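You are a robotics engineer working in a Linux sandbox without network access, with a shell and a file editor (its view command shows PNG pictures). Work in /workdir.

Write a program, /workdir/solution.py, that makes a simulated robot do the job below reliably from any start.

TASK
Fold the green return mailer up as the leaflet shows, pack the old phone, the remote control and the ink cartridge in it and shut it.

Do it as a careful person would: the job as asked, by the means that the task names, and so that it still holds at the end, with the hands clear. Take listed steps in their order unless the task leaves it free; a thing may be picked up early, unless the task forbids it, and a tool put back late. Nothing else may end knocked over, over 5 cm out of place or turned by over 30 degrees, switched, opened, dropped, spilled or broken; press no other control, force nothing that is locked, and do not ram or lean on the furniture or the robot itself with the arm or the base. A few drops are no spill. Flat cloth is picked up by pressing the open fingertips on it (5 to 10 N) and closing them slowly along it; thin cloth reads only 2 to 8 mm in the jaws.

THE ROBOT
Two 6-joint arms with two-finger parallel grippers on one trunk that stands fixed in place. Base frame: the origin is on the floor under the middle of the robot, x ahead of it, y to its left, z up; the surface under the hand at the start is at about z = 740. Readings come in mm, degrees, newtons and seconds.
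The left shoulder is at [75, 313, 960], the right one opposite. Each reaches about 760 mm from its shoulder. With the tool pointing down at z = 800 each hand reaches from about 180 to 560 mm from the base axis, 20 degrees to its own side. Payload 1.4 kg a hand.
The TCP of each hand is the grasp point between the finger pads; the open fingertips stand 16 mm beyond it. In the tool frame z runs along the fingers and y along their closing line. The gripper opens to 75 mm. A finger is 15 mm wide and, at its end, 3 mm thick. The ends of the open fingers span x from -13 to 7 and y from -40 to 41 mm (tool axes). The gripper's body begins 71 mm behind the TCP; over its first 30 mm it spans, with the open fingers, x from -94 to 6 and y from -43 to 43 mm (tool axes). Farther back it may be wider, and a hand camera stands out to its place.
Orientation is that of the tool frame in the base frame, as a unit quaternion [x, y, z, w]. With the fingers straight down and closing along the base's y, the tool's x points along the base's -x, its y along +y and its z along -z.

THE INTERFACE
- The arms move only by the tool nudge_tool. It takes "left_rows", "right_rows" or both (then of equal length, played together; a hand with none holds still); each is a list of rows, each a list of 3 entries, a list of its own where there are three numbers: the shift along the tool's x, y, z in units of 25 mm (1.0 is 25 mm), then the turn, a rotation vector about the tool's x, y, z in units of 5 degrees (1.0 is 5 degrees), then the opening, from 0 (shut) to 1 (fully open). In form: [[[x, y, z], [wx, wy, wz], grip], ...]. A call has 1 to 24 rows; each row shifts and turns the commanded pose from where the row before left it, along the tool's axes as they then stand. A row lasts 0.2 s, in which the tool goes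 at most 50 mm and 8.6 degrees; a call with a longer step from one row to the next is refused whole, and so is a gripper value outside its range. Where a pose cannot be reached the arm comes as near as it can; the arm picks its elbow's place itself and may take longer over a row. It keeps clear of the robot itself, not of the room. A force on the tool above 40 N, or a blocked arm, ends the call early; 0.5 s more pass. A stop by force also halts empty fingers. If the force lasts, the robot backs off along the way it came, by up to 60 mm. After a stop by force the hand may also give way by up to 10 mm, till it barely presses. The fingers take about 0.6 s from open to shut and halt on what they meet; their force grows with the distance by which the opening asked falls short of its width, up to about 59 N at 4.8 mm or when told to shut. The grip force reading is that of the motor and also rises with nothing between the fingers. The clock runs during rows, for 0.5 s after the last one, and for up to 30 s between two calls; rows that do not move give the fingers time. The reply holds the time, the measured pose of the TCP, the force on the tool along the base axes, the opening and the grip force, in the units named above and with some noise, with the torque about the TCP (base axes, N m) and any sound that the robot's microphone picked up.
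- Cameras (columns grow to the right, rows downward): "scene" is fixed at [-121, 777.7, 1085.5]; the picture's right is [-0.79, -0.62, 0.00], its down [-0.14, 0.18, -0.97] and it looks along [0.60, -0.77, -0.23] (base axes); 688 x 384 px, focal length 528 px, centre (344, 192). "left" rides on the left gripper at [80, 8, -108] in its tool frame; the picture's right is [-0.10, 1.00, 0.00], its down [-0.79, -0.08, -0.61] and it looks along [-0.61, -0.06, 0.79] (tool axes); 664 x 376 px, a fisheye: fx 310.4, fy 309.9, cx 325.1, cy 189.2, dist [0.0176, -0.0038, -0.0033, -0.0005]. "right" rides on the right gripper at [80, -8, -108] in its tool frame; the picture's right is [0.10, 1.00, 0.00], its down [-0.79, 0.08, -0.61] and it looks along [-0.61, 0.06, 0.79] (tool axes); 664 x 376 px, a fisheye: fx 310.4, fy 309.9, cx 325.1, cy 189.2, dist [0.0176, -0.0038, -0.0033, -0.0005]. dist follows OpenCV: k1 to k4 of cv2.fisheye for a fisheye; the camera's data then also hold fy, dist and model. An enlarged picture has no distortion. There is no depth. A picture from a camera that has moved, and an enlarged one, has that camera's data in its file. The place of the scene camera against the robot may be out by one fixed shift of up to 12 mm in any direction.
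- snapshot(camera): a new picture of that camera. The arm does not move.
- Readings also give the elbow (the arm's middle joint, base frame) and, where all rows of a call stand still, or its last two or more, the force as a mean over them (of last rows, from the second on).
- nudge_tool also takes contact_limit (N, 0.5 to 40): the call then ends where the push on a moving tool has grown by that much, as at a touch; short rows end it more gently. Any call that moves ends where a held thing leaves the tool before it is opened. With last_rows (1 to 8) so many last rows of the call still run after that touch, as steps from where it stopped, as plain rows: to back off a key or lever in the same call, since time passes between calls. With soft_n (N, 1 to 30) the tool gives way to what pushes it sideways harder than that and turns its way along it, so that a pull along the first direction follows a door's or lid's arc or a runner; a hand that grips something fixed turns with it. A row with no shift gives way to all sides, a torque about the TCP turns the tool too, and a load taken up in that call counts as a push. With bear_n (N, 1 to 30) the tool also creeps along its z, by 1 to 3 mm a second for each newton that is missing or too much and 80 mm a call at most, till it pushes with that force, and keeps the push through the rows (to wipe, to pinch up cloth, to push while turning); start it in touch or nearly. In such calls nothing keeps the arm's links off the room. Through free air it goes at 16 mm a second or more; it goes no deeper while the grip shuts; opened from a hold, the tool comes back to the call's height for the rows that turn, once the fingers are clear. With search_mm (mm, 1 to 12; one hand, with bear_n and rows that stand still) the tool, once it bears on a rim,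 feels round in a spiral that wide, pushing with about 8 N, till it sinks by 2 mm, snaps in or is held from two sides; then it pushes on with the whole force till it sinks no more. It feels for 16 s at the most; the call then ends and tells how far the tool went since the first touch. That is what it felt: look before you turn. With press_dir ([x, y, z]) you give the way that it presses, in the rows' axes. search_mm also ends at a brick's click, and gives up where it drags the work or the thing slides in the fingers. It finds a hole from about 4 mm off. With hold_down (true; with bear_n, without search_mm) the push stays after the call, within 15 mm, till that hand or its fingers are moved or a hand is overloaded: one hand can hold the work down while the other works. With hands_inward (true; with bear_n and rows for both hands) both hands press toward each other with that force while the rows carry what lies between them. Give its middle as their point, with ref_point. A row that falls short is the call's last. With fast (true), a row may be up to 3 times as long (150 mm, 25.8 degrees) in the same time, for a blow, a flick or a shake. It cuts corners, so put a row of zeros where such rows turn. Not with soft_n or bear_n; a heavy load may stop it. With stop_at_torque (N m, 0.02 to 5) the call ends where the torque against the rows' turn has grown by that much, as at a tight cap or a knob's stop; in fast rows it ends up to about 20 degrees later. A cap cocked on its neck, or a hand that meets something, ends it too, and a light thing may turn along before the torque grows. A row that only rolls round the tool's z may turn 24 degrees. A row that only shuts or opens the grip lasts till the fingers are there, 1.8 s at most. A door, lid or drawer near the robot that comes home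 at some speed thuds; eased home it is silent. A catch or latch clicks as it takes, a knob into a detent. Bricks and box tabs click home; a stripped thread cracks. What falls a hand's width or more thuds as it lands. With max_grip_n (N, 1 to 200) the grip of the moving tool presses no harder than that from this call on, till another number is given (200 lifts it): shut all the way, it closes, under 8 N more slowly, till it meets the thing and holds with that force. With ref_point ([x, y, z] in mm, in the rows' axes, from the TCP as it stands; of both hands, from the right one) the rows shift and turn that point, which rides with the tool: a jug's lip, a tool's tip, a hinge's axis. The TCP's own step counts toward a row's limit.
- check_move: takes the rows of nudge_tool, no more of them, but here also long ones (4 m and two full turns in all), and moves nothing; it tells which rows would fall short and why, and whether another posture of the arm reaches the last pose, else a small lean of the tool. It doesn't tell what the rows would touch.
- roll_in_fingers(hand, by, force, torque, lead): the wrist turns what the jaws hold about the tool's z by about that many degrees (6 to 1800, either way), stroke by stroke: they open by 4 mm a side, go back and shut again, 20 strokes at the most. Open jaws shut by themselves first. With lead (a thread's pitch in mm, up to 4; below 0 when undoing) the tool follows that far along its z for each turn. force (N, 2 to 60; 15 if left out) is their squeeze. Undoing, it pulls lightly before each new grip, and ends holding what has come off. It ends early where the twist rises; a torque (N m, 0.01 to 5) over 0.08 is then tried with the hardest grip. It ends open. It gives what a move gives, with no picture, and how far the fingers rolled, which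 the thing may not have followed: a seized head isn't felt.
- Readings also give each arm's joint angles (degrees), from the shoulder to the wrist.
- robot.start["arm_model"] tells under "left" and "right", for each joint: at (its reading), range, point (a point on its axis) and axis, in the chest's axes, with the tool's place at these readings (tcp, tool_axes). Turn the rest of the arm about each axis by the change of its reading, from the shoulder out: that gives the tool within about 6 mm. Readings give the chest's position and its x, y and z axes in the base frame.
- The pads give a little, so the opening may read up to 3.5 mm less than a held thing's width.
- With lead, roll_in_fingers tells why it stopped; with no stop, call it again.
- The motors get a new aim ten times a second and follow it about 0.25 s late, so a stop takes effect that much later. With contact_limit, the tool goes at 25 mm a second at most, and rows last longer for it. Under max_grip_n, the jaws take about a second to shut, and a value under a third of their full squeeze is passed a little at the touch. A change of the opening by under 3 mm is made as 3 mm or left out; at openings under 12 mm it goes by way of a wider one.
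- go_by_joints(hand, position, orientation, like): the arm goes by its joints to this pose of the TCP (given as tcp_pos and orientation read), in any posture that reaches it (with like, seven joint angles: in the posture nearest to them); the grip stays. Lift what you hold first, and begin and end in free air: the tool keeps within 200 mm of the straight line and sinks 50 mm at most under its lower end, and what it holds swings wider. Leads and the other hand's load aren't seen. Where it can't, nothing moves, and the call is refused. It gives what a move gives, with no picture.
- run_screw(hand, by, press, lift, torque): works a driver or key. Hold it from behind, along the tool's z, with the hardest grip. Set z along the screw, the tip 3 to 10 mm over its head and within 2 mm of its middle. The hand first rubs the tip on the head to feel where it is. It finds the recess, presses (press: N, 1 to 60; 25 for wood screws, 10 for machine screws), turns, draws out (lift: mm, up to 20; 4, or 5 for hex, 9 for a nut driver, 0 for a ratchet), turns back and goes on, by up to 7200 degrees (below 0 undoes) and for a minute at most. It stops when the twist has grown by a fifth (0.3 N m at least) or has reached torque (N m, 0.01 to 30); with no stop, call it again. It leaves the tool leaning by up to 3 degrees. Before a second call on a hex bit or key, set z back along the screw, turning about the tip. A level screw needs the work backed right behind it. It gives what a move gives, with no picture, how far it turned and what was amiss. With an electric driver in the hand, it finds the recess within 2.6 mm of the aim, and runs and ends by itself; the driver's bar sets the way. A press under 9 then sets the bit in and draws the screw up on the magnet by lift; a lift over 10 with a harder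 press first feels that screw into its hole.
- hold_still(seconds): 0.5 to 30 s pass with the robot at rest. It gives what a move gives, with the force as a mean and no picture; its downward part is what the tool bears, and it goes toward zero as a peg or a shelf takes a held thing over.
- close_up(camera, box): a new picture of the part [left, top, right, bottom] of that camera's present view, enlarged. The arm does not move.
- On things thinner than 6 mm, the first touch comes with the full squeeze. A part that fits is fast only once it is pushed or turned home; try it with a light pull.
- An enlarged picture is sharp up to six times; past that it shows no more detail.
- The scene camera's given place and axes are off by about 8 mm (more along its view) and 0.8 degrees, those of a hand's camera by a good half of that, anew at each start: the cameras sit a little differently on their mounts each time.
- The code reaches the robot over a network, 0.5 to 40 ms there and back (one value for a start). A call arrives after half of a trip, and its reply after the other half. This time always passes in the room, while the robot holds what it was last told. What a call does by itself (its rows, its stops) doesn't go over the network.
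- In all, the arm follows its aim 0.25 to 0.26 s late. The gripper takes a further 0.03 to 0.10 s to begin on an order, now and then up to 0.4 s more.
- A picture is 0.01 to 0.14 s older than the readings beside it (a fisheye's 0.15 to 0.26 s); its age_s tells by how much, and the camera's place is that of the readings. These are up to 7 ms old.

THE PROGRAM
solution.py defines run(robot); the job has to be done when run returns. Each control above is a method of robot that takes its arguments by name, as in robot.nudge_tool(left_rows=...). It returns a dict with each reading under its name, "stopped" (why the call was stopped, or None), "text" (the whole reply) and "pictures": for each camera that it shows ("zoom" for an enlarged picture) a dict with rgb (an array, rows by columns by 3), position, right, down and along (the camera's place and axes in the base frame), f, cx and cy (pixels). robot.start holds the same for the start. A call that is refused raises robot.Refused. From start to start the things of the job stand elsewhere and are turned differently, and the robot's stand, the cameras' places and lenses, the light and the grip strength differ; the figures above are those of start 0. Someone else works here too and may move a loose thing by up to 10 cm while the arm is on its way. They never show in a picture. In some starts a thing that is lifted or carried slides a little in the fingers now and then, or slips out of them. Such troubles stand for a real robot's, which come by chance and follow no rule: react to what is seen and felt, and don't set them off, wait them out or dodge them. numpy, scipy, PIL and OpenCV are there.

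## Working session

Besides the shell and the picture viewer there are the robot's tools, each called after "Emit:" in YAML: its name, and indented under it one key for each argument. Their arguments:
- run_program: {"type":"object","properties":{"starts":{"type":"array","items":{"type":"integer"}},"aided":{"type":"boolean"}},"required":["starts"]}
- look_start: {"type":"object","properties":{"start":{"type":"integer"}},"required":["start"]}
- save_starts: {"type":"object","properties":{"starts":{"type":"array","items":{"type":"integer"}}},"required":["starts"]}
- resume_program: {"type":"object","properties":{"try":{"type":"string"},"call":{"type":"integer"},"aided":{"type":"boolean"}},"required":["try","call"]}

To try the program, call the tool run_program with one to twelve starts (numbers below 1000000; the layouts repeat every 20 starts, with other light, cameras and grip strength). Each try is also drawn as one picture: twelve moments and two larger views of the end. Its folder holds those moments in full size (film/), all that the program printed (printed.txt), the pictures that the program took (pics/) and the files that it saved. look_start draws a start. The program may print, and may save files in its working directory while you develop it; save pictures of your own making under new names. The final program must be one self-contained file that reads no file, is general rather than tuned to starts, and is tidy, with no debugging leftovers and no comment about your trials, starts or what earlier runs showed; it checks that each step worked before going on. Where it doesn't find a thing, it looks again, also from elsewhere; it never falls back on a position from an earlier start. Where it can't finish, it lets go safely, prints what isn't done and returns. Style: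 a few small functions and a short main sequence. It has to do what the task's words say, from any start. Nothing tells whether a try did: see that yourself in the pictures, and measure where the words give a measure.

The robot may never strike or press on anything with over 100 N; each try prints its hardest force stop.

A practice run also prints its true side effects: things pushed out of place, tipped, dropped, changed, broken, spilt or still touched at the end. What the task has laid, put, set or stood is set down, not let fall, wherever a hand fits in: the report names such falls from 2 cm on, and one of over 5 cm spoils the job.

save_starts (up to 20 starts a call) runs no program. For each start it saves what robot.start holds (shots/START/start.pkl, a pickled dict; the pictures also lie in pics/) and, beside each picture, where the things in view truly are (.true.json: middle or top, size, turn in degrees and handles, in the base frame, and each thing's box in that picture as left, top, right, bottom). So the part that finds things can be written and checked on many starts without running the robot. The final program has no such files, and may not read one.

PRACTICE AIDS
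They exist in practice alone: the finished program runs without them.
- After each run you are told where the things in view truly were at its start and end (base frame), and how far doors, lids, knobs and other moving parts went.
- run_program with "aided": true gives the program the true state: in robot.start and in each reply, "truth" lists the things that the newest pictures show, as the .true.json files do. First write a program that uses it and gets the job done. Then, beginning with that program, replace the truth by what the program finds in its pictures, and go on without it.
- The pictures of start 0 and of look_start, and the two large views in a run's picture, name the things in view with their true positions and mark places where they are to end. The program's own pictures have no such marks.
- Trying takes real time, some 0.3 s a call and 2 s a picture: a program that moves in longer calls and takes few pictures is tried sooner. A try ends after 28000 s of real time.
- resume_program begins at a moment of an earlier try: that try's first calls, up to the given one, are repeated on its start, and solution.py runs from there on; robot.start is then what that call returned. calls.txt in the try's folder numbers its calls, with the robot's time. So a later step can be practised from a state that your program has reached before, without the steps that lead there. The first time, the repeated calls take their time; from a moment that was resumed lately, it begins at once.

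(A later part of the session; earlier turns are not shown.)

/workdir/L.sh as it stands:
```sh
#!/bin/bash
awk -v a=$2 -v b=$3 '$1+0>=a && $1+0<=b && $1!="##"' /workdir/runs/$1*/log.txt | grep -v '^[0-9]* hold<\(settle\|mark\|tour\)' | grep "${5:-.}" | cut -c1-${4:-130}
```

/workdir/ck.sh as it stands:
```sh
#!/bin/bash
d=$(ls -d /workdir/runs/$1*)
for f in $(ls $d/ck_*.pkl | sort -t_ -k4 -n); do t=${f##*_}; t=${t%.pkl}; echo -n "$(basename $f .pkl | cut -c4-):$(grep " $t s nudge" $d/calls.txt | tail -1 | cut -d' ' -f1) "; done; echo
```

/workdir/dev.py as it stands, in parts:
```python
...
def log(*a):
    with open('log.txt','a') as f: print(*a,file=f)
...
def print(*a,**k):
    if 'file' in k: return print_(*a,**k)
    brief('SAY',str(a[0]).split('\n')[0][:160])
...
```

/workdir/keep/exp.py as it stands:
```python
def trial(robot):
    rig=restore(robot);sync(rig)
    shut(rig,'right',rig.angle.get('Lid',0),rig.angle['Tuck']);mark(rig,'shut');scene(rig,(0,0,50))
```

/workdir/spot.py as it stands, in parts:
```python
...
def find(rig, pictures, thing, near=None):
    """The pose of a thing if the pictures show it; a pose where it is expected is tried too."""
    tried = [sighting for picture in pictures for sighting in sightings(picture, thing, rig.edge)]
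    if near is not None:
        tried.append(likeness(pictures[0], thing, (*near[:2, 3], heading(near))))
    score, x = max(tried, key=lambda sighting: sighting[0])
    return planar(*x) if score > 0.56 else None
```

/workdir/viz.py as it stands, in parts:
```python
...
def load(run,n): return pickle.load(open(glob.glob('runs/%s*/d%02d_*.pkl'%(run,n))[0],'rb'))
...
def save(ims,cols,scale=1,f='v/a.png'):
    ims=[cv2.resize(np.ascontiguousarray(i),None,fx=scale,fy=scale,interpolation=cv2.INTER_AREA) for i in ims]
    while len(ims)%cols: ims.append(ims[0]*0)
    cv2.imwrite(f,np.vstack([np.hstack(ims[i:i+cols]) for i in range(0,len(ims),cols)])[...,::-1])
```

```bash
cd /workdir && sed -i 's/score > 0.56/score > 0.6/' spot.py && ./L.sh 079_start78 600 780 150 | head -90
```

```text
601 let_go<raise_back_wall L[66 94 37] o[1 0 2] w20.0 R[68 -97 44] o[-3 -2 0] w2.0 
602 let_go<raise_back_wall L[15 91 102] o[4 -3 0] w20.0 
603 park<let_go L[15 92 143] o[4 -3 4] w20.0 
606 park<let_go L[-45 252 218] o[4 2 -2] w75.0 
608 raise_back_wall<build_side R[61 -97 44] o[-7 -1 0] w2.0 box=[369 9 741 -1 0] B=46
611 raise_back_wall<build_side R[27 -96 40] o[-8 -1 -1] w2.0 B=89
612 raise_back_wall<build_side L[-52 252 219] o[-1 2 -1] w75.0 R[27 -96 40] o[-8 -1 -1] w2.0 
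616 roll<roll_and_latch L[-8 252 48] o[-8 -2 -2] w62.0 
618 roll<roll_and_latch L[-7 209 50] o[-7 -5 0] w62.0 lo=30
619 roll<roll_and_latch L[-4 171 70] o[-4 -2 0] w62.0 li=30 lo=53
621 roll<roll_and_latch L[-2 135 81] o[-3 -3 2] w62.0 lo=73
622 roll<roll_and_latch L[-4 110 81] o[-4 -4 2] w62.0 lo=89
623 roll<roll_and_latch L[-1 89 78] o[-2 -3 3] w62.0 li=54 lt=13
624 roll<roll_and_latch L[2 71 75] o[2 -5 8] w62.0 li=69
627 roll<roll_and_latch L[3 69 58] o[2 -4 1] w54.9 box=[371 7 742 -2 0] li=106 lt=8
628 roll<roll_and_latch L[2 69 57] o[2 -4 1] w54.9 R[36 -100 40] o[-7 -3 -1] w2.1 
629 roll<roll_and_latch L[2 68 57] o[1 -5 0] w54.9 
630 roll<roll_and_latch L[0 70 44] o[0 -6 -1] w48.0 li=124
631 roll<roll_and_latch L[0 75 34] o[-1 -5 1] w38.4 li=134 lt=12
633 roll<roll_and_latch L[2 80 24] o[1 -6 4] w27.6 box=[370 5 741 -1 0] li=127 lt=34
634 roll<roll_and_latch L[1 80 23] o[1 -5 2] w27.6 R[36 -101 40] o[-7 -4 -1] w2.1 
634 roll<roll_and_latch L[1 80 22] o[1 -5 2] w27.6 
635 roll<roll_and_latch L[2 81 23] o[1 -11 0] w27.6 
637 roll<roll_and_latch L[1 87 21] o[1 -5 -1] w13.3 R[37 -102 41] o[-7 -5 -1] w2.1 li=120 lt=55
638 roll<roll_and_latch L[1 88 22] o[1 -5 -1] w11.6 R[36 -101 40] o[-7 -4 -1] w2.0 
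640 latch<roll_and_latch L[9 90 18] o[-6 -4 -1] w11.4 box=[372 8 741 -2 0] lt=57 rbe=87
641 latch<roll_and_latch L[9 90 18] o[-6 -4 -1] w11.4 R[36 -100 40] o[-8 -3 -2] w2.0 
643 squeeze<latch L[9 92 18] o[-6 -3 -1] w9.0 lt=60
645 latch<roll_and_latch L[8 91 16] o[-6 -3 5] w9.1 
646 latch<roll_and_latch L[8 91 16] o[-6 -3 5] w9.1 R[36 -100 40] o[-7 -3 -2] w2.0 li=118
647 latch<roll_and_latch L[8 91 16] o[-7 -3 4] w9.2 f[-4 1 24] li=115 lt=65
648 latch<roll_and_latch L[8 92 16] o[-6 -3 4] w9.2 f[-4 2 22] R[36 -100 40] o[-7 -3 -2] w2.0 
649 latch<roll_and_latch L[8 92 15] o[-6 -3 4] w9.2 f[-4 2 27] li=112 lt=68
650 latch<roll_and_latch L[9 92 15] o[-6 -3 4] w9.2 f[-4 2 27] R[36 -100 40] o[-7 -3 -2] w2.0 
651 latch<roll_and_latch L[8 92 14] o[-7 -2 2] w9.2 f[-4 2 29] li=110 lt=71
652 latch<roll_and_latch L[8 92 14] o[-7 -2 2] w9.2 f[-5 1 27] R[36 -100 40] o[-7 -3 -2] w2.0 
653 latch<roll_and_latch L[7 93 11] o[-8 -1 0] w9.2 f[-3 -1 29] li=107 lt=73
654 latch<roll_and_latch L[7 93 11] o[-8 -2 0] w9.2 f[-3 0 30] R[36 -100 40] o[-8 -3 -2] w2.0 li=104 lt=76
655 latch<roll_and_latch L[7 93 10] o[-8 -2 -1] w9.2 f[-5 0 30] li=101 lt=80
656 latch<roll_and_latch L[7 93 10] o[-8 -2 -1] w9.2 f[-5 1 30] R[36 -100 40] o[-8 -4 -2] w2.0  click, click
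660 latch<roll_and_latch L[8 91 10] o[-7 -3 -1] w13.3 f[-4 0 28] R[36 -100 39] o[-8 -4 -2] w2.0 li=90 lt=90
669 latch<roll_and_latch L[11 93 17] o[-4 -2 -2] w13.3 
670 latch<roll_and_latch L[11 93 17] o[-4 -2 -2] w13.3 R[36 -100 40] o[-8 -4 -2] w2.0 
670 let_go<latch L[10 92 17] o[-1 -1 -1] w13.3 R[36 -100 40] o[-8 -4 -2] w2.0 
672 let_go<latch L[10 92 17] o[-1 -1 -1] w31.3 R[36 -100 40] o[-8 -4 -2] w2.0 
673 let_go<latch L[-15 89 98] o[2 -3 1] w31.3 
674 park<let_go L[-12 87 140] o[5 -5 3] w31.3 
677 park<let_go L[-39 248 218] o[3 -2 -2] w75.0 F=88
679 let_go<build_side L[-61 252 218] o[-1 -1 -2] w75.0 R[31 -94 41] o[1 0 1] w2.0 
681 let_go<build_side L[-61 252 218] o[-1 -1 -2] w75.0 R[31 -94 41] o[1 0 1] w20.0 
682 let_go<build_side R[-16 -92 113] o[3 3 3] w20.0 
683 park<let_go R[-15 -93 141] o[3 2 2] w20.0 
686 park<let_go R[-37 -250 217] o[6 2 -3] w75.0 
688 mark<track L[-60 251 218] o[-1 -1 -2] w75.0 R[-38 -253 217] o[-1 0 -3] w75.0 
692 approach<pinch L[-35 101 71] o[-10 6 -8] w33.0 
692 settle<pinch L[-27 97 74] o[-2 2 -5] w33.0 R[-38 -253 217] o[-1 0 -3] w75.0 
693 settle<pinch L[-26 97 75] o[-2 2 -3] w33.0 
694 settle<pinch L[-24 94 79] o[0 -1 0] w33.0 
696 pinch<build_side L[6 96 26] o[-3 2 -3] w33.0 
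699 squeeze<pinch L[10 94 28] o[0 0 -1] w8.8 box=[373 6 742 -3 0]
700 build_side<build_tray L[9 94 27] o[-1 -1 -2] w8.8 
705 roll<roll_and_latch R[-8 -255 41] o[-8 1 -3] w62.0 ro=24
707 roll<roll_and_latch R[-6 -211 44] o[-6 4 0] w62.0 ro=29
708 roll<roll_and_latch R[-4 -182 63] o[-4 3 1] w62.0 ro=48 ri=32
710 roll<roll_and_latch R[-2 -137 80] o[-3 2 1] w62.0 ro=74 ri=34
712 roll<roll_and_latch R[-2 -109 82] o[-2 4 2] w62.0 ro=90 rbe=90
713 roll<roll_and_latch R[1 -86 80] o[1 5 5] w62.0 rt=11 ri=56
714 roll<roll_and_latch R[3 -73 72] o[2 3 5] w62.1 rt=13 ri=72
716 roll<roll_and_latch R[7 -81 58] o[6 -8 2] w55.2 box=[378 10 743 -1 1] ro=83 rt=10 ri=114 rw=9
717 roll<roll_and_latch R[13 -75 58] o[12 -1 13] w49.3 box=[383 14 741 1 0] rt=8
718 roll<roll_and_latch L[12 102 27] o[2 6 -2] w8.8 R[7 -70 57] o[6 4 5] w49.4 ro=86
719 roll<roll_and_latch R[3 -68 47] o[2 7 3] w46.5 ro=90 ri=123
721 roll<roll_and_latch R[1 -73 34] o[1 7 2] w38.4 box=[381 15 741 0 0] ri=137
722 roll<roll_and_latch R[2 -78 30] o[1 7 9] w26.7 rt=24 ri=135
723 roll<roll_and_latch L[12 102 27] o[2 6 -2] w8.8 R[2 -78 26] o[1 7 6] w26.9 rt=25
724 roll<roll_and_latch R[2 -78 23] o[1 7 3] w26.8 rt=27
725 roll<roll_and_latch R[3 -79 24] o[2 13 1] w26.7 ri=133
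726 roll<roll_and_latch L[14 103 28] o[3 7 -2] w8.8 R[1 -85 22] o[1 7 -1] w13.1 rt=54 ri=122
728 roll<roll_and_latch L[12 101 27] o[2 5 -2] w8.8 R[1 -87 22] o[1 5 -1] w10.7 rt=56
731 latch<roll_and_latch R[5 -88 18] o[-9 6 -1] w10.3 rt=58
732 latch<roll_and_latch L[12 101 27] o[2 5 -2] w8.8 R[5 -88 18] o[-9 6 -1] w10.3 
733 squeeze<latch R[6 -90 18] o[-9 4 -1] w8.7 box=[382 12 742 -1 0] li=91
734 latch<roll_and_latch R[5 -90 16] o[-9 4 4] w8.6 rt=60 ri=120
735 latch<roll_and_latch L[13 99 27] o[3 3 -3] w8.8 R[5 -90 16] o[-9 4 4] w8.6 
736 latch<roll_and_latch R[5 -91 15] o[-10 4 4] w8.7 f[-8 0 22] 
737 latch<roll_and_latch L[13 99 27] o[3 3 -3] w8.8 R[5 -91 15] o[-10 4 4] w8.6 f[-7 -1 22] 
738 latch<roll_and_latch R[5 -91 14] o[-10 4 3] w8.7 f[-9 0 26] 
740 latch<roll_and_latch L[13 99 27] o[3 3 -3] w8.8 R[5 -91 14] o[-10 4 3] w8.6 f[-9 -1 26] 
741 latch<roll_and_latch R[4 -91 12] o[-10 4 1] w8.7 f[-9 -2 26] rt=62
742 latch<roll_and_latch L[13 99 27] o[3 3 -3] w8.8 R[5 -91 13] o[-10 4 2] w8.7 f[-10 -1 27] ri=118
```

```bash
cd /workdir && ./L.sh 079_start78 742 960 130 "latch<\|track\|SAY" | grep -v "L\[.*R\[" | head -60; ls runs/079_start78/ runs/079_start78/film
```

```text
743 latch<roll_and_latch R[4 -92 10] o[-11 3 -2] w8.7 f[-9 -1 28] 
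745 latch<roll_and_latch R[3 -92 9] o[-11 3 -2] w8.7 f[-10 -1 29] 
752 latch<roll_and_latch R[7 -90 16] o[-7 4 -3] w12.7 rt=66 ri=113
756 latch<roll_and_latch R[7 -91 14] o[-8 4 3] w8.6 
758 latch<roll_and_latch R[6 -91 14] o[-9 4 2] w8.6 f[-6 0 21] 
760 latch<roll_and_latch R[6 -91 13] o[-9 4 1] w8.6 f[-9 -2 25] 
762 latch<roll_and_latch R[6 -91 12] o[-9 4 1] w8.6 f[-7 0 28] 
764 latch<roll_and_latch R[4 -92 9] o[-10 3 -2] w8.6 f[-8 -2 29] 
766 latch<roll_and_latch R[4 -92 8] o[-10 3 -3] w8.6 f[-7 -1 29] 
768 latch<roll_and_latch R[4 -92 8] o[-11 2 -3] w8.6 f[-8 0 33] ri=113
775 latch<roll_and_latch R[8 -91 16] o[-6 3 -3] w12.7 rt=66 ri=113
779 latch<roll_and_latch R[8 -91 15] o[-7 4 3] w8.6 
782 latch<roll_and_latch R[7 -91 13] o[-7 3 2] w8.6 f[-5 -1 20] 
784 latch<roll_and_latch R[7 -91 13] o[-8 4 2] w8.6 f[-6 -2 24] 
786 latch<roll_and_latch R[7 -91 13] o[-8 4 1] w8.6 f[-7 0 28] 
788 latch<roll_and_latch R[6 -92 10] o[-9 3 -1] w8.6 f[-6 -1 30] 
790 latch<roll_and_latch R[5 -92 9] o[-9 2 -3] w8.6 f[-7 -2 29] 
792 latch<roll_and_latch R[5 -92 8] o[-10 2 -3] w8.6 f[-6 -1 29] 
794 latch<roll_and_latch R[4 -93 8] o[-10 1 -4] w8.6 f[-8 0 33] 
801 latch<roll_and_latch R[9 -92 16] o[-6 3 -4] w12.6 rt=64 ri=114
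805 latch<roll_and_latch R[9 -91 15] o[-6 3 3] w8.5 
807 latch<roll_and_latch R[8 -91 14] o[-7 3 2] w8.5 f[-5 1 20] 
809 latch<roll_and_latch R[8 -91 13] o[-7 4 2] w8.6 f[-6 0 26] 
812 latch<roll_and_latch R[8 -91 12] o[-7 3 1] w8.5 f[-8 -1 28] 
814 latch<roll_and_latch R[6 -92 10] o[-8 2 -2] w8.6 f[-8 -1 27] 
816 latch<roll_and_latch R[6 -92 9] o[-8 2 -3] w8.5 f[-7 -1 30] 
818 latch<roll_and_latch R[6 -92 9] o[-9 2 -3] w8.6 f[-7 -1 30] 
820 latch<roll_and_latch R[6 -92 8] o[-9 2 -3] w8.6 f[-7 -1 32] 
833 latch<roll_and_latch R[10 -92 16] o[-4 3 -3] w12.6 rt=64 ri=115
867 latch<roll_and_latch R[11 -91 20] o[-4 3 1] w36.9 rt=49 ri=121
871 latch<roll_and_latch R[14 -93 17] o[-1 1 5] w36.9 rt=52
873 latch<roll_and_latch R[14 -93 16] o[-2 1 4] w36.8 f[-4 -2 19] rt=58 ri=115
875 latch<roll_and_latch R[13 -94 15] o[-2 1 3] w36.7 f[-6 -3 23] rt=65 ri=109
878 latch<roll_and_latch R[13 -94 14] o[-2 1 2] w36.7 f[-8 -4 26] rt=71 ri=103
880 latch<roll_and_latch R[12 -94 12] o[-3 0 0] w36.7 f[-5 -2 27] 
882 latch<roll_and_latch R[11 -95 10] o[-4 0 -2] w36.7 f[-6 -3 27] 
884 latch<roll_and_latch R[11 -95 9] o[-4 0 -3] w36.7 f[-7 -4 30] 
891 latch<roll_and_latch R[14 -95 18] o[-1 0 -1] w36.7 rt=63 ri=111
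894 latch<roll_and_latch R[14 -95 16] o[-1 0 4] w36.8 rt=65
896 latch<roll_and_latch R[14 -94 15] o[-1 0 3] w36.8 f[-6 -1 19] rt=67
898 latch<roll_and_latch R[13 -95 14] o[-2 0 2] w36.7 f[-6 -2 22] rt=70 ri=105
901 latch<roll_and_latch R[13 -94 13] o[-2 0 2] w36.8 f[-6 -2 25] 
903 latch<roll_and_latch R[12 -95 12] o[-3 0 1] w36.8 f[-6 -3 26] 
905 latch<roll_and_latch R[12 -95 11] o[-4 0 -1] w36.8 f[-5 -1 28] rt=72 ri=103
907 latch<roll_and_latch R[11 -95 9] o[-4 0 -3] w36.8 f[-5 -3 30] 
914 latch<roll_and_latch R[13 -95 18] o[-2 0 -1] w36.7 rt=63 ri=112
918 latch<roll_and_latch R[13 -95 16] o[-2 -1 4] w36.7 
920 latch<roll_and_latch R[13 -95 15] o[-2 0 3] w36.7 f[-5 -2 19] rt=67 ri=108
922 latch<roll_and_latch R[12 -95 14] o[-3 0 2] w36.7 f[-6 -3 22] rt=70 ri=105
924 latch<roll_and_latch R[12 -95 13] o[-3 0 2] w36.7 f[-5 -2 25] 
926 latch<roll_and_latch R[12 -95 11] o[-4 -1 0] w36.7 f[-6 -5 28] 
928 latch<roll_and_latch R[11 -96 9] o[-4 -1 -2] w36.7 f[-5 -2 28] 
930 latch<roll_and_latch R[10 -96 8] o[-5 -2 -3] w36.7 f[-6 -1 30] 
932 latch<roll_and_latch R[10 -96 8] o[-5 -1 -4] w36.7 f[-7 -2 33] 
939 latch<roll_and_latch R[13 -96 17] o[-3 -1 -2] w36.5 rt=64 ri=111
943 latch<roll_and_latch R[13 -96 15] o[-2 -1 3] w36.1 ri=113
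945 latch<roll_and_latch R[12 -96 14] o[-3 -1 2] w36.1 f[-5 -2 18] rt=67 ri=109
947 latch<roll_and_latch R[12 -96 13] o[-3 -1 2] w36.1 f[-6 -1 22] rt=70 ri=106
949 latch<roll_and_latch R[12 -96 13] o[-3 -1 1] w36.1 f[-6 -2 25] 
951 latch<roll_and_latch R[11 -96 12] o[-4 -1 0] w36.1 f[-5 -2 27] 
runs/079_start78/:
calls.txt
ck_s1_32.3.pkl
ck_s3_121.2.pkl
ck_t10_573.2.pkl
ck_t13_688.5.pkl
ck_t18_1003.4.pkl
ck_t23_1192.2.pkl
ck_t26_1364.1.pkl
ck_t29_1412.3.pkl
ck_t2_59.9.pkl
ck_t4_206.3.pkl
ck_t5_270.1.pkl
ck_t6_334.8.pkl
ck_t7_387.3.pkl
ck_t8_439.7.pkl
ck_t9_506.2.pkl
d01_survey.pkl
d02_track.pkl
d03_survey.pkl
d04_track.pkl
d05_track.pkl
d06_track.pkl
d07_track.pkl
d08_track.pkl
d09_track.pkl
d10_track.pkl
d11_track.pkl
d12_track.pkl
d13_track.pkl
d14_track.pkl
d15_track.pkl
d16_track.pkl
d17_track.pkl
d18_track.pkl
d19_track.pkl
d20_track.pkl
d21_track.pkl
d22_track.pkl
d23_track.pkl
d24_track.pkl
d25_track.pkl
d26_track.pkl
d27_track.pkl
d28_track.pkl
d29_track.pkl
film
film.png
log.txt
pics
printed.txt
solution.py

runs/079_start78/film:
00_0s.png
01_47s.png
02_81s.png
03_140s.png
04_222s.png
05_344s.png
06_474s.png
07_691s.png
08_807s.png
09_992s.png
10_1159s.png
11_1412s.png
```

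```bash
cd /workdir && grep '^##' runs/079_start78/log.txt | awk '$2+0>=560 && $2+0<=1200' | cut -c1-230; python3 - <<'E'
import cv2,numpy as np
ims=[cv2.imread('runs/079_start78/film/'+f) for f in ('07_691s.png','08_807s.png','09_992s.png')]
print(ims[0].shape)
cv2.imwrite('v/a.png',np.hstack([cv2.resize(i,None,fx=.6,fy=.6,interpolation=cv2.INTER_AREA) for i in ims]))
E
```

```text
## 570 crease_flaps [337 8 -3] e0.5,-0.5,0.5 q0.96 ro=26/26 ri=28/28 lo=32/26 li=16/26
## 612 roll_and_latch<build_side [362 12 0] e-0.6,2.8,0.9 q0.93 lo=32/25 li=16/26
## 677 build_side<build_tray [371 7 -2] e4.4,-1.2,0.9 q0.92 lo=90/90 li=93/90
## 686 build_tray [368 8 -2] e1.4,-0.2,0.4 q0.95 B=90/90 lo=90/90
## 700 roll_and_latch<build_side [368 7 -2] e0.9,0.8,0.4 q0.92 ro=24/24 ri=28/28
## 842 build_side<build_tray [375 8 -2] e1.4,0.7,-0.6 q0.90 ro=52/66 ri=72/76 rt=33/40
## 842 roll_and_latch<build_side [375 8 -2] e1.4,0.7,-0.6 q0.90 ro=52/66 ri=70/76 rt=33/40
## 986 build_side<build_tray [375 8 -2] e-6.6,-6.3,-2.6 q0.79 ro=50/63 ri=74/75 B=91/86 rt=36/41
## 1001 build_tray [385 15 -2] e3.4,0.7,-2.6 q0.91 B=92/86 ro=54/51 rt=36/40
## 1021 roll_and_latch<build_side [385 15 -2] e7.4,2.7,0.4 q0.84 B=92/86 ro=54/51 ri=73/75 rt=36/40
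## 1027 build_side<build_tray [379 15 -4] e1.4,2.7,-1.6 q0.89 ro=52/51 ri=73/75 B=92/86 rt=36/40
## 1027 roll_and_latch<build_side [379 12 -4] e1.4,-0.3,-1.6 q0.89 ro=53/51 ri=72/75 B=92/86 rt=30/40
## 1175 build_side<build_tray [379 12 -4] e-10.6,-6.3,-4.6 q0.83 ro=50/66 ri=74/72 B=92/86 rt=36/43
## 1189 build_tray [394 21 -4] e4.4,2.2,-4.1 q0.89 B=92/86 ro=53/51 rt=34/43
(400, 640, 3)
```

View /workdir/v/a.png

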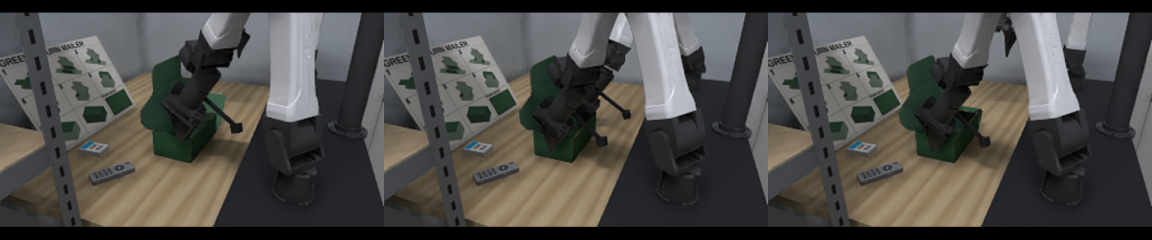

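```bash
cd /workdir && ./L.sh 079_start78 834 870 150 | head -32; cat viz.py | head -30; python3 - <<'E'
from viz import *
import pickle
ims=[]
for f in ('d14','d15','d18'):
    d=pickle.load(open('runs/079_start78/%s_track.pkl'%f,'rb'))
    ims.append(d['pics'][-1]['rgb'][0:300,130:530])
save([np.hstack(ims)],1)
E
```

```text
834 latch<roll_and_latch L[15 99 27] o[5 3 -2] w8.8 R[11 -92 17] o[-4 3 -2] w12.6 
835 let_go<back_off L[15 98 27] o[5 3 -2] w8.8 R[11 -91 17] o[-1 0 0] w12.6 
837 let_go<back_off L[15 98 27] o[5 2 -2] w8.8 R[10 -88 17] o[-1 3 0] w75.0 ro=88 rt=52 ri=95
838 let_go<back_off R[-10 -89 82] o[3 0 -1] w75.0 box=[381 6 742 -2 0] ro=66 rbe=87 rt=39 ri=76
839 park<let_go R[-6 -83 140] o[7 5 3] w75.0 B=87
842 park<let_go R[-31 -251 219] o[5 1 -1] w75.0 
848 roll<roll_and_latch R[-5 -168 52] o[-6 1 -4] w61.4 ro=52
850 roll<roll_and_latch R[-3 -124 59] o[-4 4 2] w61.4 
851 roll<roll_and_latch R[-2 -116 64] o[-2 4 2] w61.4 
851 roll<roll_and_latch R[-1 -118 65] o[-1 5 3] w61.4 
852 roll<roll_and_latch R[-3 -104 72] o[-3 3 0] w61.4 ro=62
854 roll<roll_and_latch R[-3 -88 76] o[-3 3 1] w61.4 ro=77
855 roll<roll_and_latch R[-1 -74 69] o[-2 2 2] w61.4 ro=90 rbe=90
857 roll<roll_and_latch R[7 -79 59] o[6 -5 3] w54.9 box=[386 11 743 0 1] ro=80 rt=22 ri=99 rw=25
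858 roll<roll_and_latch L[9 97 27] o[6 3 -2] w8.8 R[6 -78 58] o[6 -4 2] w55.2 rt=24
859 roll<roll_and_latch R[7 -77 58] o[6 -4 1] w55.2 
860 roll<roll_and_latch R[11 -71 56] o[10 5 11] w50.1 box=[390 15 742 2 0] ro=85 lt=89 rbe=94 rt=11 ri=114 rw=58
862 roll<roll_and_latch R[0 -84 31] o[0 -4 -1] w37.8 ro=89 rbe=89 rt=45
863 roll<roll_and_latch R[3 -89 28] o[3 -3 7] w36.8 rt=47 ri=119
864 roll<roll_and_latch R[4 -90 29] o[3 3 6] w37.1 
865 roll<roll_and_latch L[9 101 27] o[6 6 -2] w9.0 R[4 -89 29] o[3 3 6] w37.1 
867 latch<roll_and_latch R[11 -91 20] o[-4 3 1] w36.9 rt=49 ri=121
868 latch<roll_and_latch L[9 101 27] o[6 6 -2] w8.8 R[11 -91 20] o[-4 3 1] w36.8 
870 squeeze<latch R[11 -91 20] o[-4 3 1] w36.8 
from table import *
import pickle,glob
def load(run,n): return pickle.load(open(glob.glob('runs/%s*/d%02d_*.pkl'%(run,n))[0],'rb'))
def overlay(p,box,angles,col=(255,0,0)):
    im=p['rgb'].copy();m=mailer_mask(p,folded(box,angles))
    cv2.drawContours(im,cv2.findContours(m,cv2.RETR_LIST,cv2.CHAIN_APPROX_NONE)[0],-1,col,1);return im
PART={'front':'F','back':'B','lid':'Lid','tuck':'Tuck'}
for h in HANDS:
    for p_,k in(('front ear','fe'),('back ear','be'),('outer','o'),('top','t'),('inner','i'),('wing','w')): PART[h+' '+p_]=h[0]+k
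def truth(d):
    T=d['pics'][-1]['truth'];b=T['box']
    return d['off']@planar(b[0],b[1],b[3]),{k:T.get(v,0) for k,v in PART.items()}
def save(ims,cols,scale=1,f='v/a.png'):
    ims=[cv2.resize(np.ascontiguousarray(i),None,fx=scale,fy=scale,interpolation=cv2.INTER_AREA) for i in ims]
    while len(ims)%cols: ims.append(ims[0]*0)
    cv2.imwrite(f,np.vstack([np.hstack(ims[i:i+cols]) for i in range(0,len(ims),cols)])[...,::-1])
```

View /workdir/v/a.png

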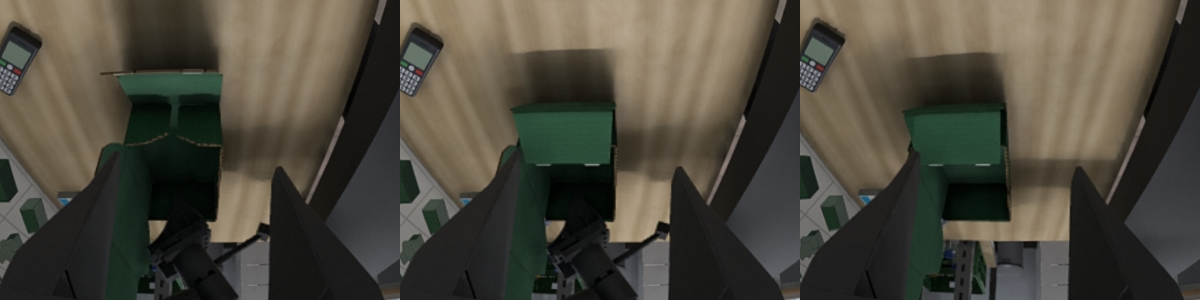

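```bash
cd /workdir && cat > lat.py <<'E'
import sys,glob,re
for d in sorted(sum((glob.glob('runs/%s*'%a) for a in sys.argv[1:]),[])):
    out='';st={};last=None;hand=None
    for l in open(d+'/log.txt'):
        if l.startswith('##'): continue
        for k,v in re.findall(r' (\w+)=(-?\d+)',l): st[k]=int(v)
        m=re.match(r'(\d+) (\S+) ',l)
        if not m: continue
        if m[2]=='squeeze<latch':
            h=re.search(r'([LR])\[(\S+) (\S+) (\S+)\] o\S+ \S+ \S+ w(\S+)',l);hand=h[1];c=hand.lower()
            out+=' | %s%s u%s w%s'%(hand,m[1],h[2],h[5]);last=float(h[5]);opened=False
        elif hand and m[2].startswith('latch<'):
            h=re.search(hand+r'\[(\S+) (\S+) (\S+)\] o\S+ \S+ \S+ w(\S+)',l)
            if h and float(h[4])>last+1.5 and not opened: out+='>%s t%s'%(last,tt);opened=True
            elif h and not opened: last=float(h[4]);tt=st.get(c+'t')
            if 'click' in l: out+=' CLICK'+'o'*opened
    print(d[5:],out)
E
python3 lat.py 076 077 078 079; sed -n '/^class Flap/,/def prise/p' fold.py; sed -n '/def squeeze/,/^    def /p' arm.py
```

```text
076_start42  | R652 u6 w9.2>9.5 t69 | R670 u10 w9.0>9.2 t69 | R694 u13 w9.2 CLICK>9.5 t90 | L785 u5 w9.1>9.2 t74 CLICKo
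076_start47 
076_start59  | L684 u6 w8.8>9.0 t66 | L704 u7 w9.1 CLICK>9.3 t89 | R794 u7 w8.3 CLICK>9.4 t82
076_start64  | R683 u9 w8.4>8.4 t60 | R700 u12 w8.7>8.7 t62 | R718 u14 w8.7>8.7 t65 | R738 u14 w8.7>8.7 t65 | R806 u5 w9.0 CLICK>9.5 t80 | L892 u6 w9.2 CLICK>9.2 t80
076_start72  | R711 u6 w9.0 CLICK>9.4 t91 | L806 u5 w9.3 CLICK>9.3 t89
076_start76  | R803 u10 w9.0 CLICK>8.6 t80 | L890 u5 w9.4 CLICK>9.4 t80
077_start42 
078_start42 
079_start78  | L643 u9 w9.0 CLICK>9.2 t80 | R733 u6 w8.7>8.7 t62 | R754 u8 w8.6>8.6 t66 | R778 u9 w8.6>8.6 t66 | R804 u10 w8.6>8.6 t64 | R870 u11 w36.8 | R893 u13 w36.7 | R916 u12 w36.5 | R941 u12 w36.1 | R1053 u19 w37.2 | R1079 u20 w38.0 | R1104 u20 w37.7 | R1129 u19 w37.3 | R1230 u7 w9.5>9.4 t73 | R1253 u9 w8.8>8.8 t70 | R1277 u9 w8.8>8.8 t69 | R1302 u9 w8.8>8.7 t69
079_start82  | R664 u5 w8.5>8.5 t60 | R684 u8 w9.0>9.1 t69 | R704 u10 w9.3 CLICK>9.5 t89 | L799 u6 w9.2 CLICK>9.3 t87
079_start87  | L671 u7 w8.8>8.8 t61 | L688 u11 w9.0 CLICK>9.2 t84 | R782 u6 w9.0 CLICK>9.2 t86
079_start92 
079_start96  | R671 u7 w8.8>8.8 t63 | R684 u10 w9.2 CLICK>9.4 t90 | L771 u6 w8.5>8.5 t60 | L793 u9 w8.5>8.6 t66 | L817 u11 w8.5>8.5 t63 CLICKo
079_start99  | R654 u7 w9.1 CLICK>9.3 t90 | L742 u6 w8.7>8.7 t60 | L760 u10 w8.6>8.7 t63 | L781 u11 w8.6>8.5 t63 | L805 u12 w8.7>8.8 t67 | L870 u8 w8.7>8.8 t64 | L888 u11 w9.2 CLICK>9.3 t86
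class Flap:
    """A flap of the blank and the hand that works it from its free edge; H lies in the crease, x outward."""

    def __init__(self, rig, name, part, crease, length, yaw, lean=10, tilt=0):
        self.rig, self.name, self.arm, self.part = rig, name, rig[name], part
        self.crease, self.length, self.yaw, self.lean, self.tilt = planar(*crease, 0), length, yaw, lean, tilt

    @property
    def H(self):
        return self.rig.box @ self.crease

    def tip(self, x, z, lean, y):
        """The hand with the fingertip that lies y toward the crease from its middle at (x, z)."""
        corner = (6, np.sign(self.yaw) * y, TIP)
        return self.H @ tool((x, 0, z), lean, 0, self.yaw, corner) @ hinge(corner, Y, -self.tilt)

    def pad(self, radius, angle, up=0):
        """The open hand with its outer pad, `up` above the tip, on a point of the flap."""
        x, _, z = rot(Y, -angle) @ X * radius - up * rot(Y, self.lean) @ Z
        return self.tip(x, z, self.lean, -37.5)

    def go(self, speed, way, push=(0, 0, 0), angle=0):
        self.rig.move(speed=speed, pushes={self.name: self.H[:3, :3] @ rot(Y, -angle) @ push}, **{self.name: way})

    def prise(self, top, squeeze):
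    def squeeze(self, name, force, grip=0):
        """Shut the fingers on what lies between them with that force."""
        arm = self[name]
        self.send({name: [arm.order(arm.aim, arm.lead, grip) for _ in range(4)]}, max_grip_n=force)

    def settle(self, *names, within=0.8, tries=5):
```

```bash
cd /workdir && cat exp.py job.py; grep -n "^def \|^class \|^for " dev.py; sed -n '/^def run/,$p' dev.py; ./ck.sh 079_start78
```

```text
def trial(rig):
    if not rig.angle: lay_out(rig)
    if len(rig.latched)<2:
        crease_flaps(rig);build_tray(rig)
    if 'left wing' not in rig.angle: pack(rig)
    close(rig)
from lid import *
# ------------------------------------------------------------------ the job

STAGES = {"laying out the blank": lay_out, "creasing its flaps": crease_flaps, "building the tray": build_tray,
          "packing the three things": pack, "shutting the mailer": close}


def run(robot):
    rig, to_do = Rig(robot), list(STAGES)
    try:
        while to_do:
            STAGES[to_do[0]](rig)
            to_do.pop(0)
        print("The mailer is folded, packed and shut.")
    except (Failed, robot.Refused) as trouble:
        back_off(rig, *HANDS)
        print("Stopped at: %s. Not done: %s." % (trouble, ", ".join(to_do)))
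3:def log(*a):
5:def brief(*a):
10:for _h in HANDS:
13:def I(v): return '['+' '.join('%d'%round(x) for x in v)+']'
14:def absorb(rig,reply):
21:def changes(rig):
26:def who():
34:def _logged(rig,rows,**o):
48:def _rehearsed(rig,orders):
55:def _looked(rig,name):
66:def dump(rig,tag,**more):
70:def truebox(rig):
72:def mark(rig,name):
76:def restore(robot):
89:def fit_mailer(*a,**k):
92:def track(rig,hands=HANDS,worked=()):
103:def calibrate(*a):
106:def survey(rig,views):
113:def plan(rig,p):
116:def likeness(*a):
118:def find(rig,pics,thing,near=None):
124:def print(*a,**k):
127:def scene(rig,p=(0,0,40),size=160):
131:def run(robot):
def run(robot):
    try:
        if robot.start['time_s']>1: rig=restore(robot)
        else: rig=Rig(robot);rig.scene={k:v for k,v in robot.start['pictures']['scene'].items() if k!='rgb'};absorb(rig,robot.start)
        trial(rig);brief('END',rig.truth and {k:round(v) for k,v in rig.truth.items() if np.ndim(v)==0})
    except (Failed,robot.Refused) as e: brief('FAILED',str(e)[:200],[(f.name,f.lineno) for f in traceback.extract_tb(e.__traceback__)[2:5]])
    except Exception as e: brief(traceback.format_exc()[-700:])
s1_32.3:42 t2_59.9:81 s3_121.2:150 t4_206.3:228 t5_270.1:298 t6_334.8:368 t7_387.3:409 t8_439.7:450 t9_506.2:530 t10_573.2:610 t13_688.5:735 t18_1003.4:1086 t23_1192.2:1300 t26_1364.1:1489 t29_1412.3:1544 
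```

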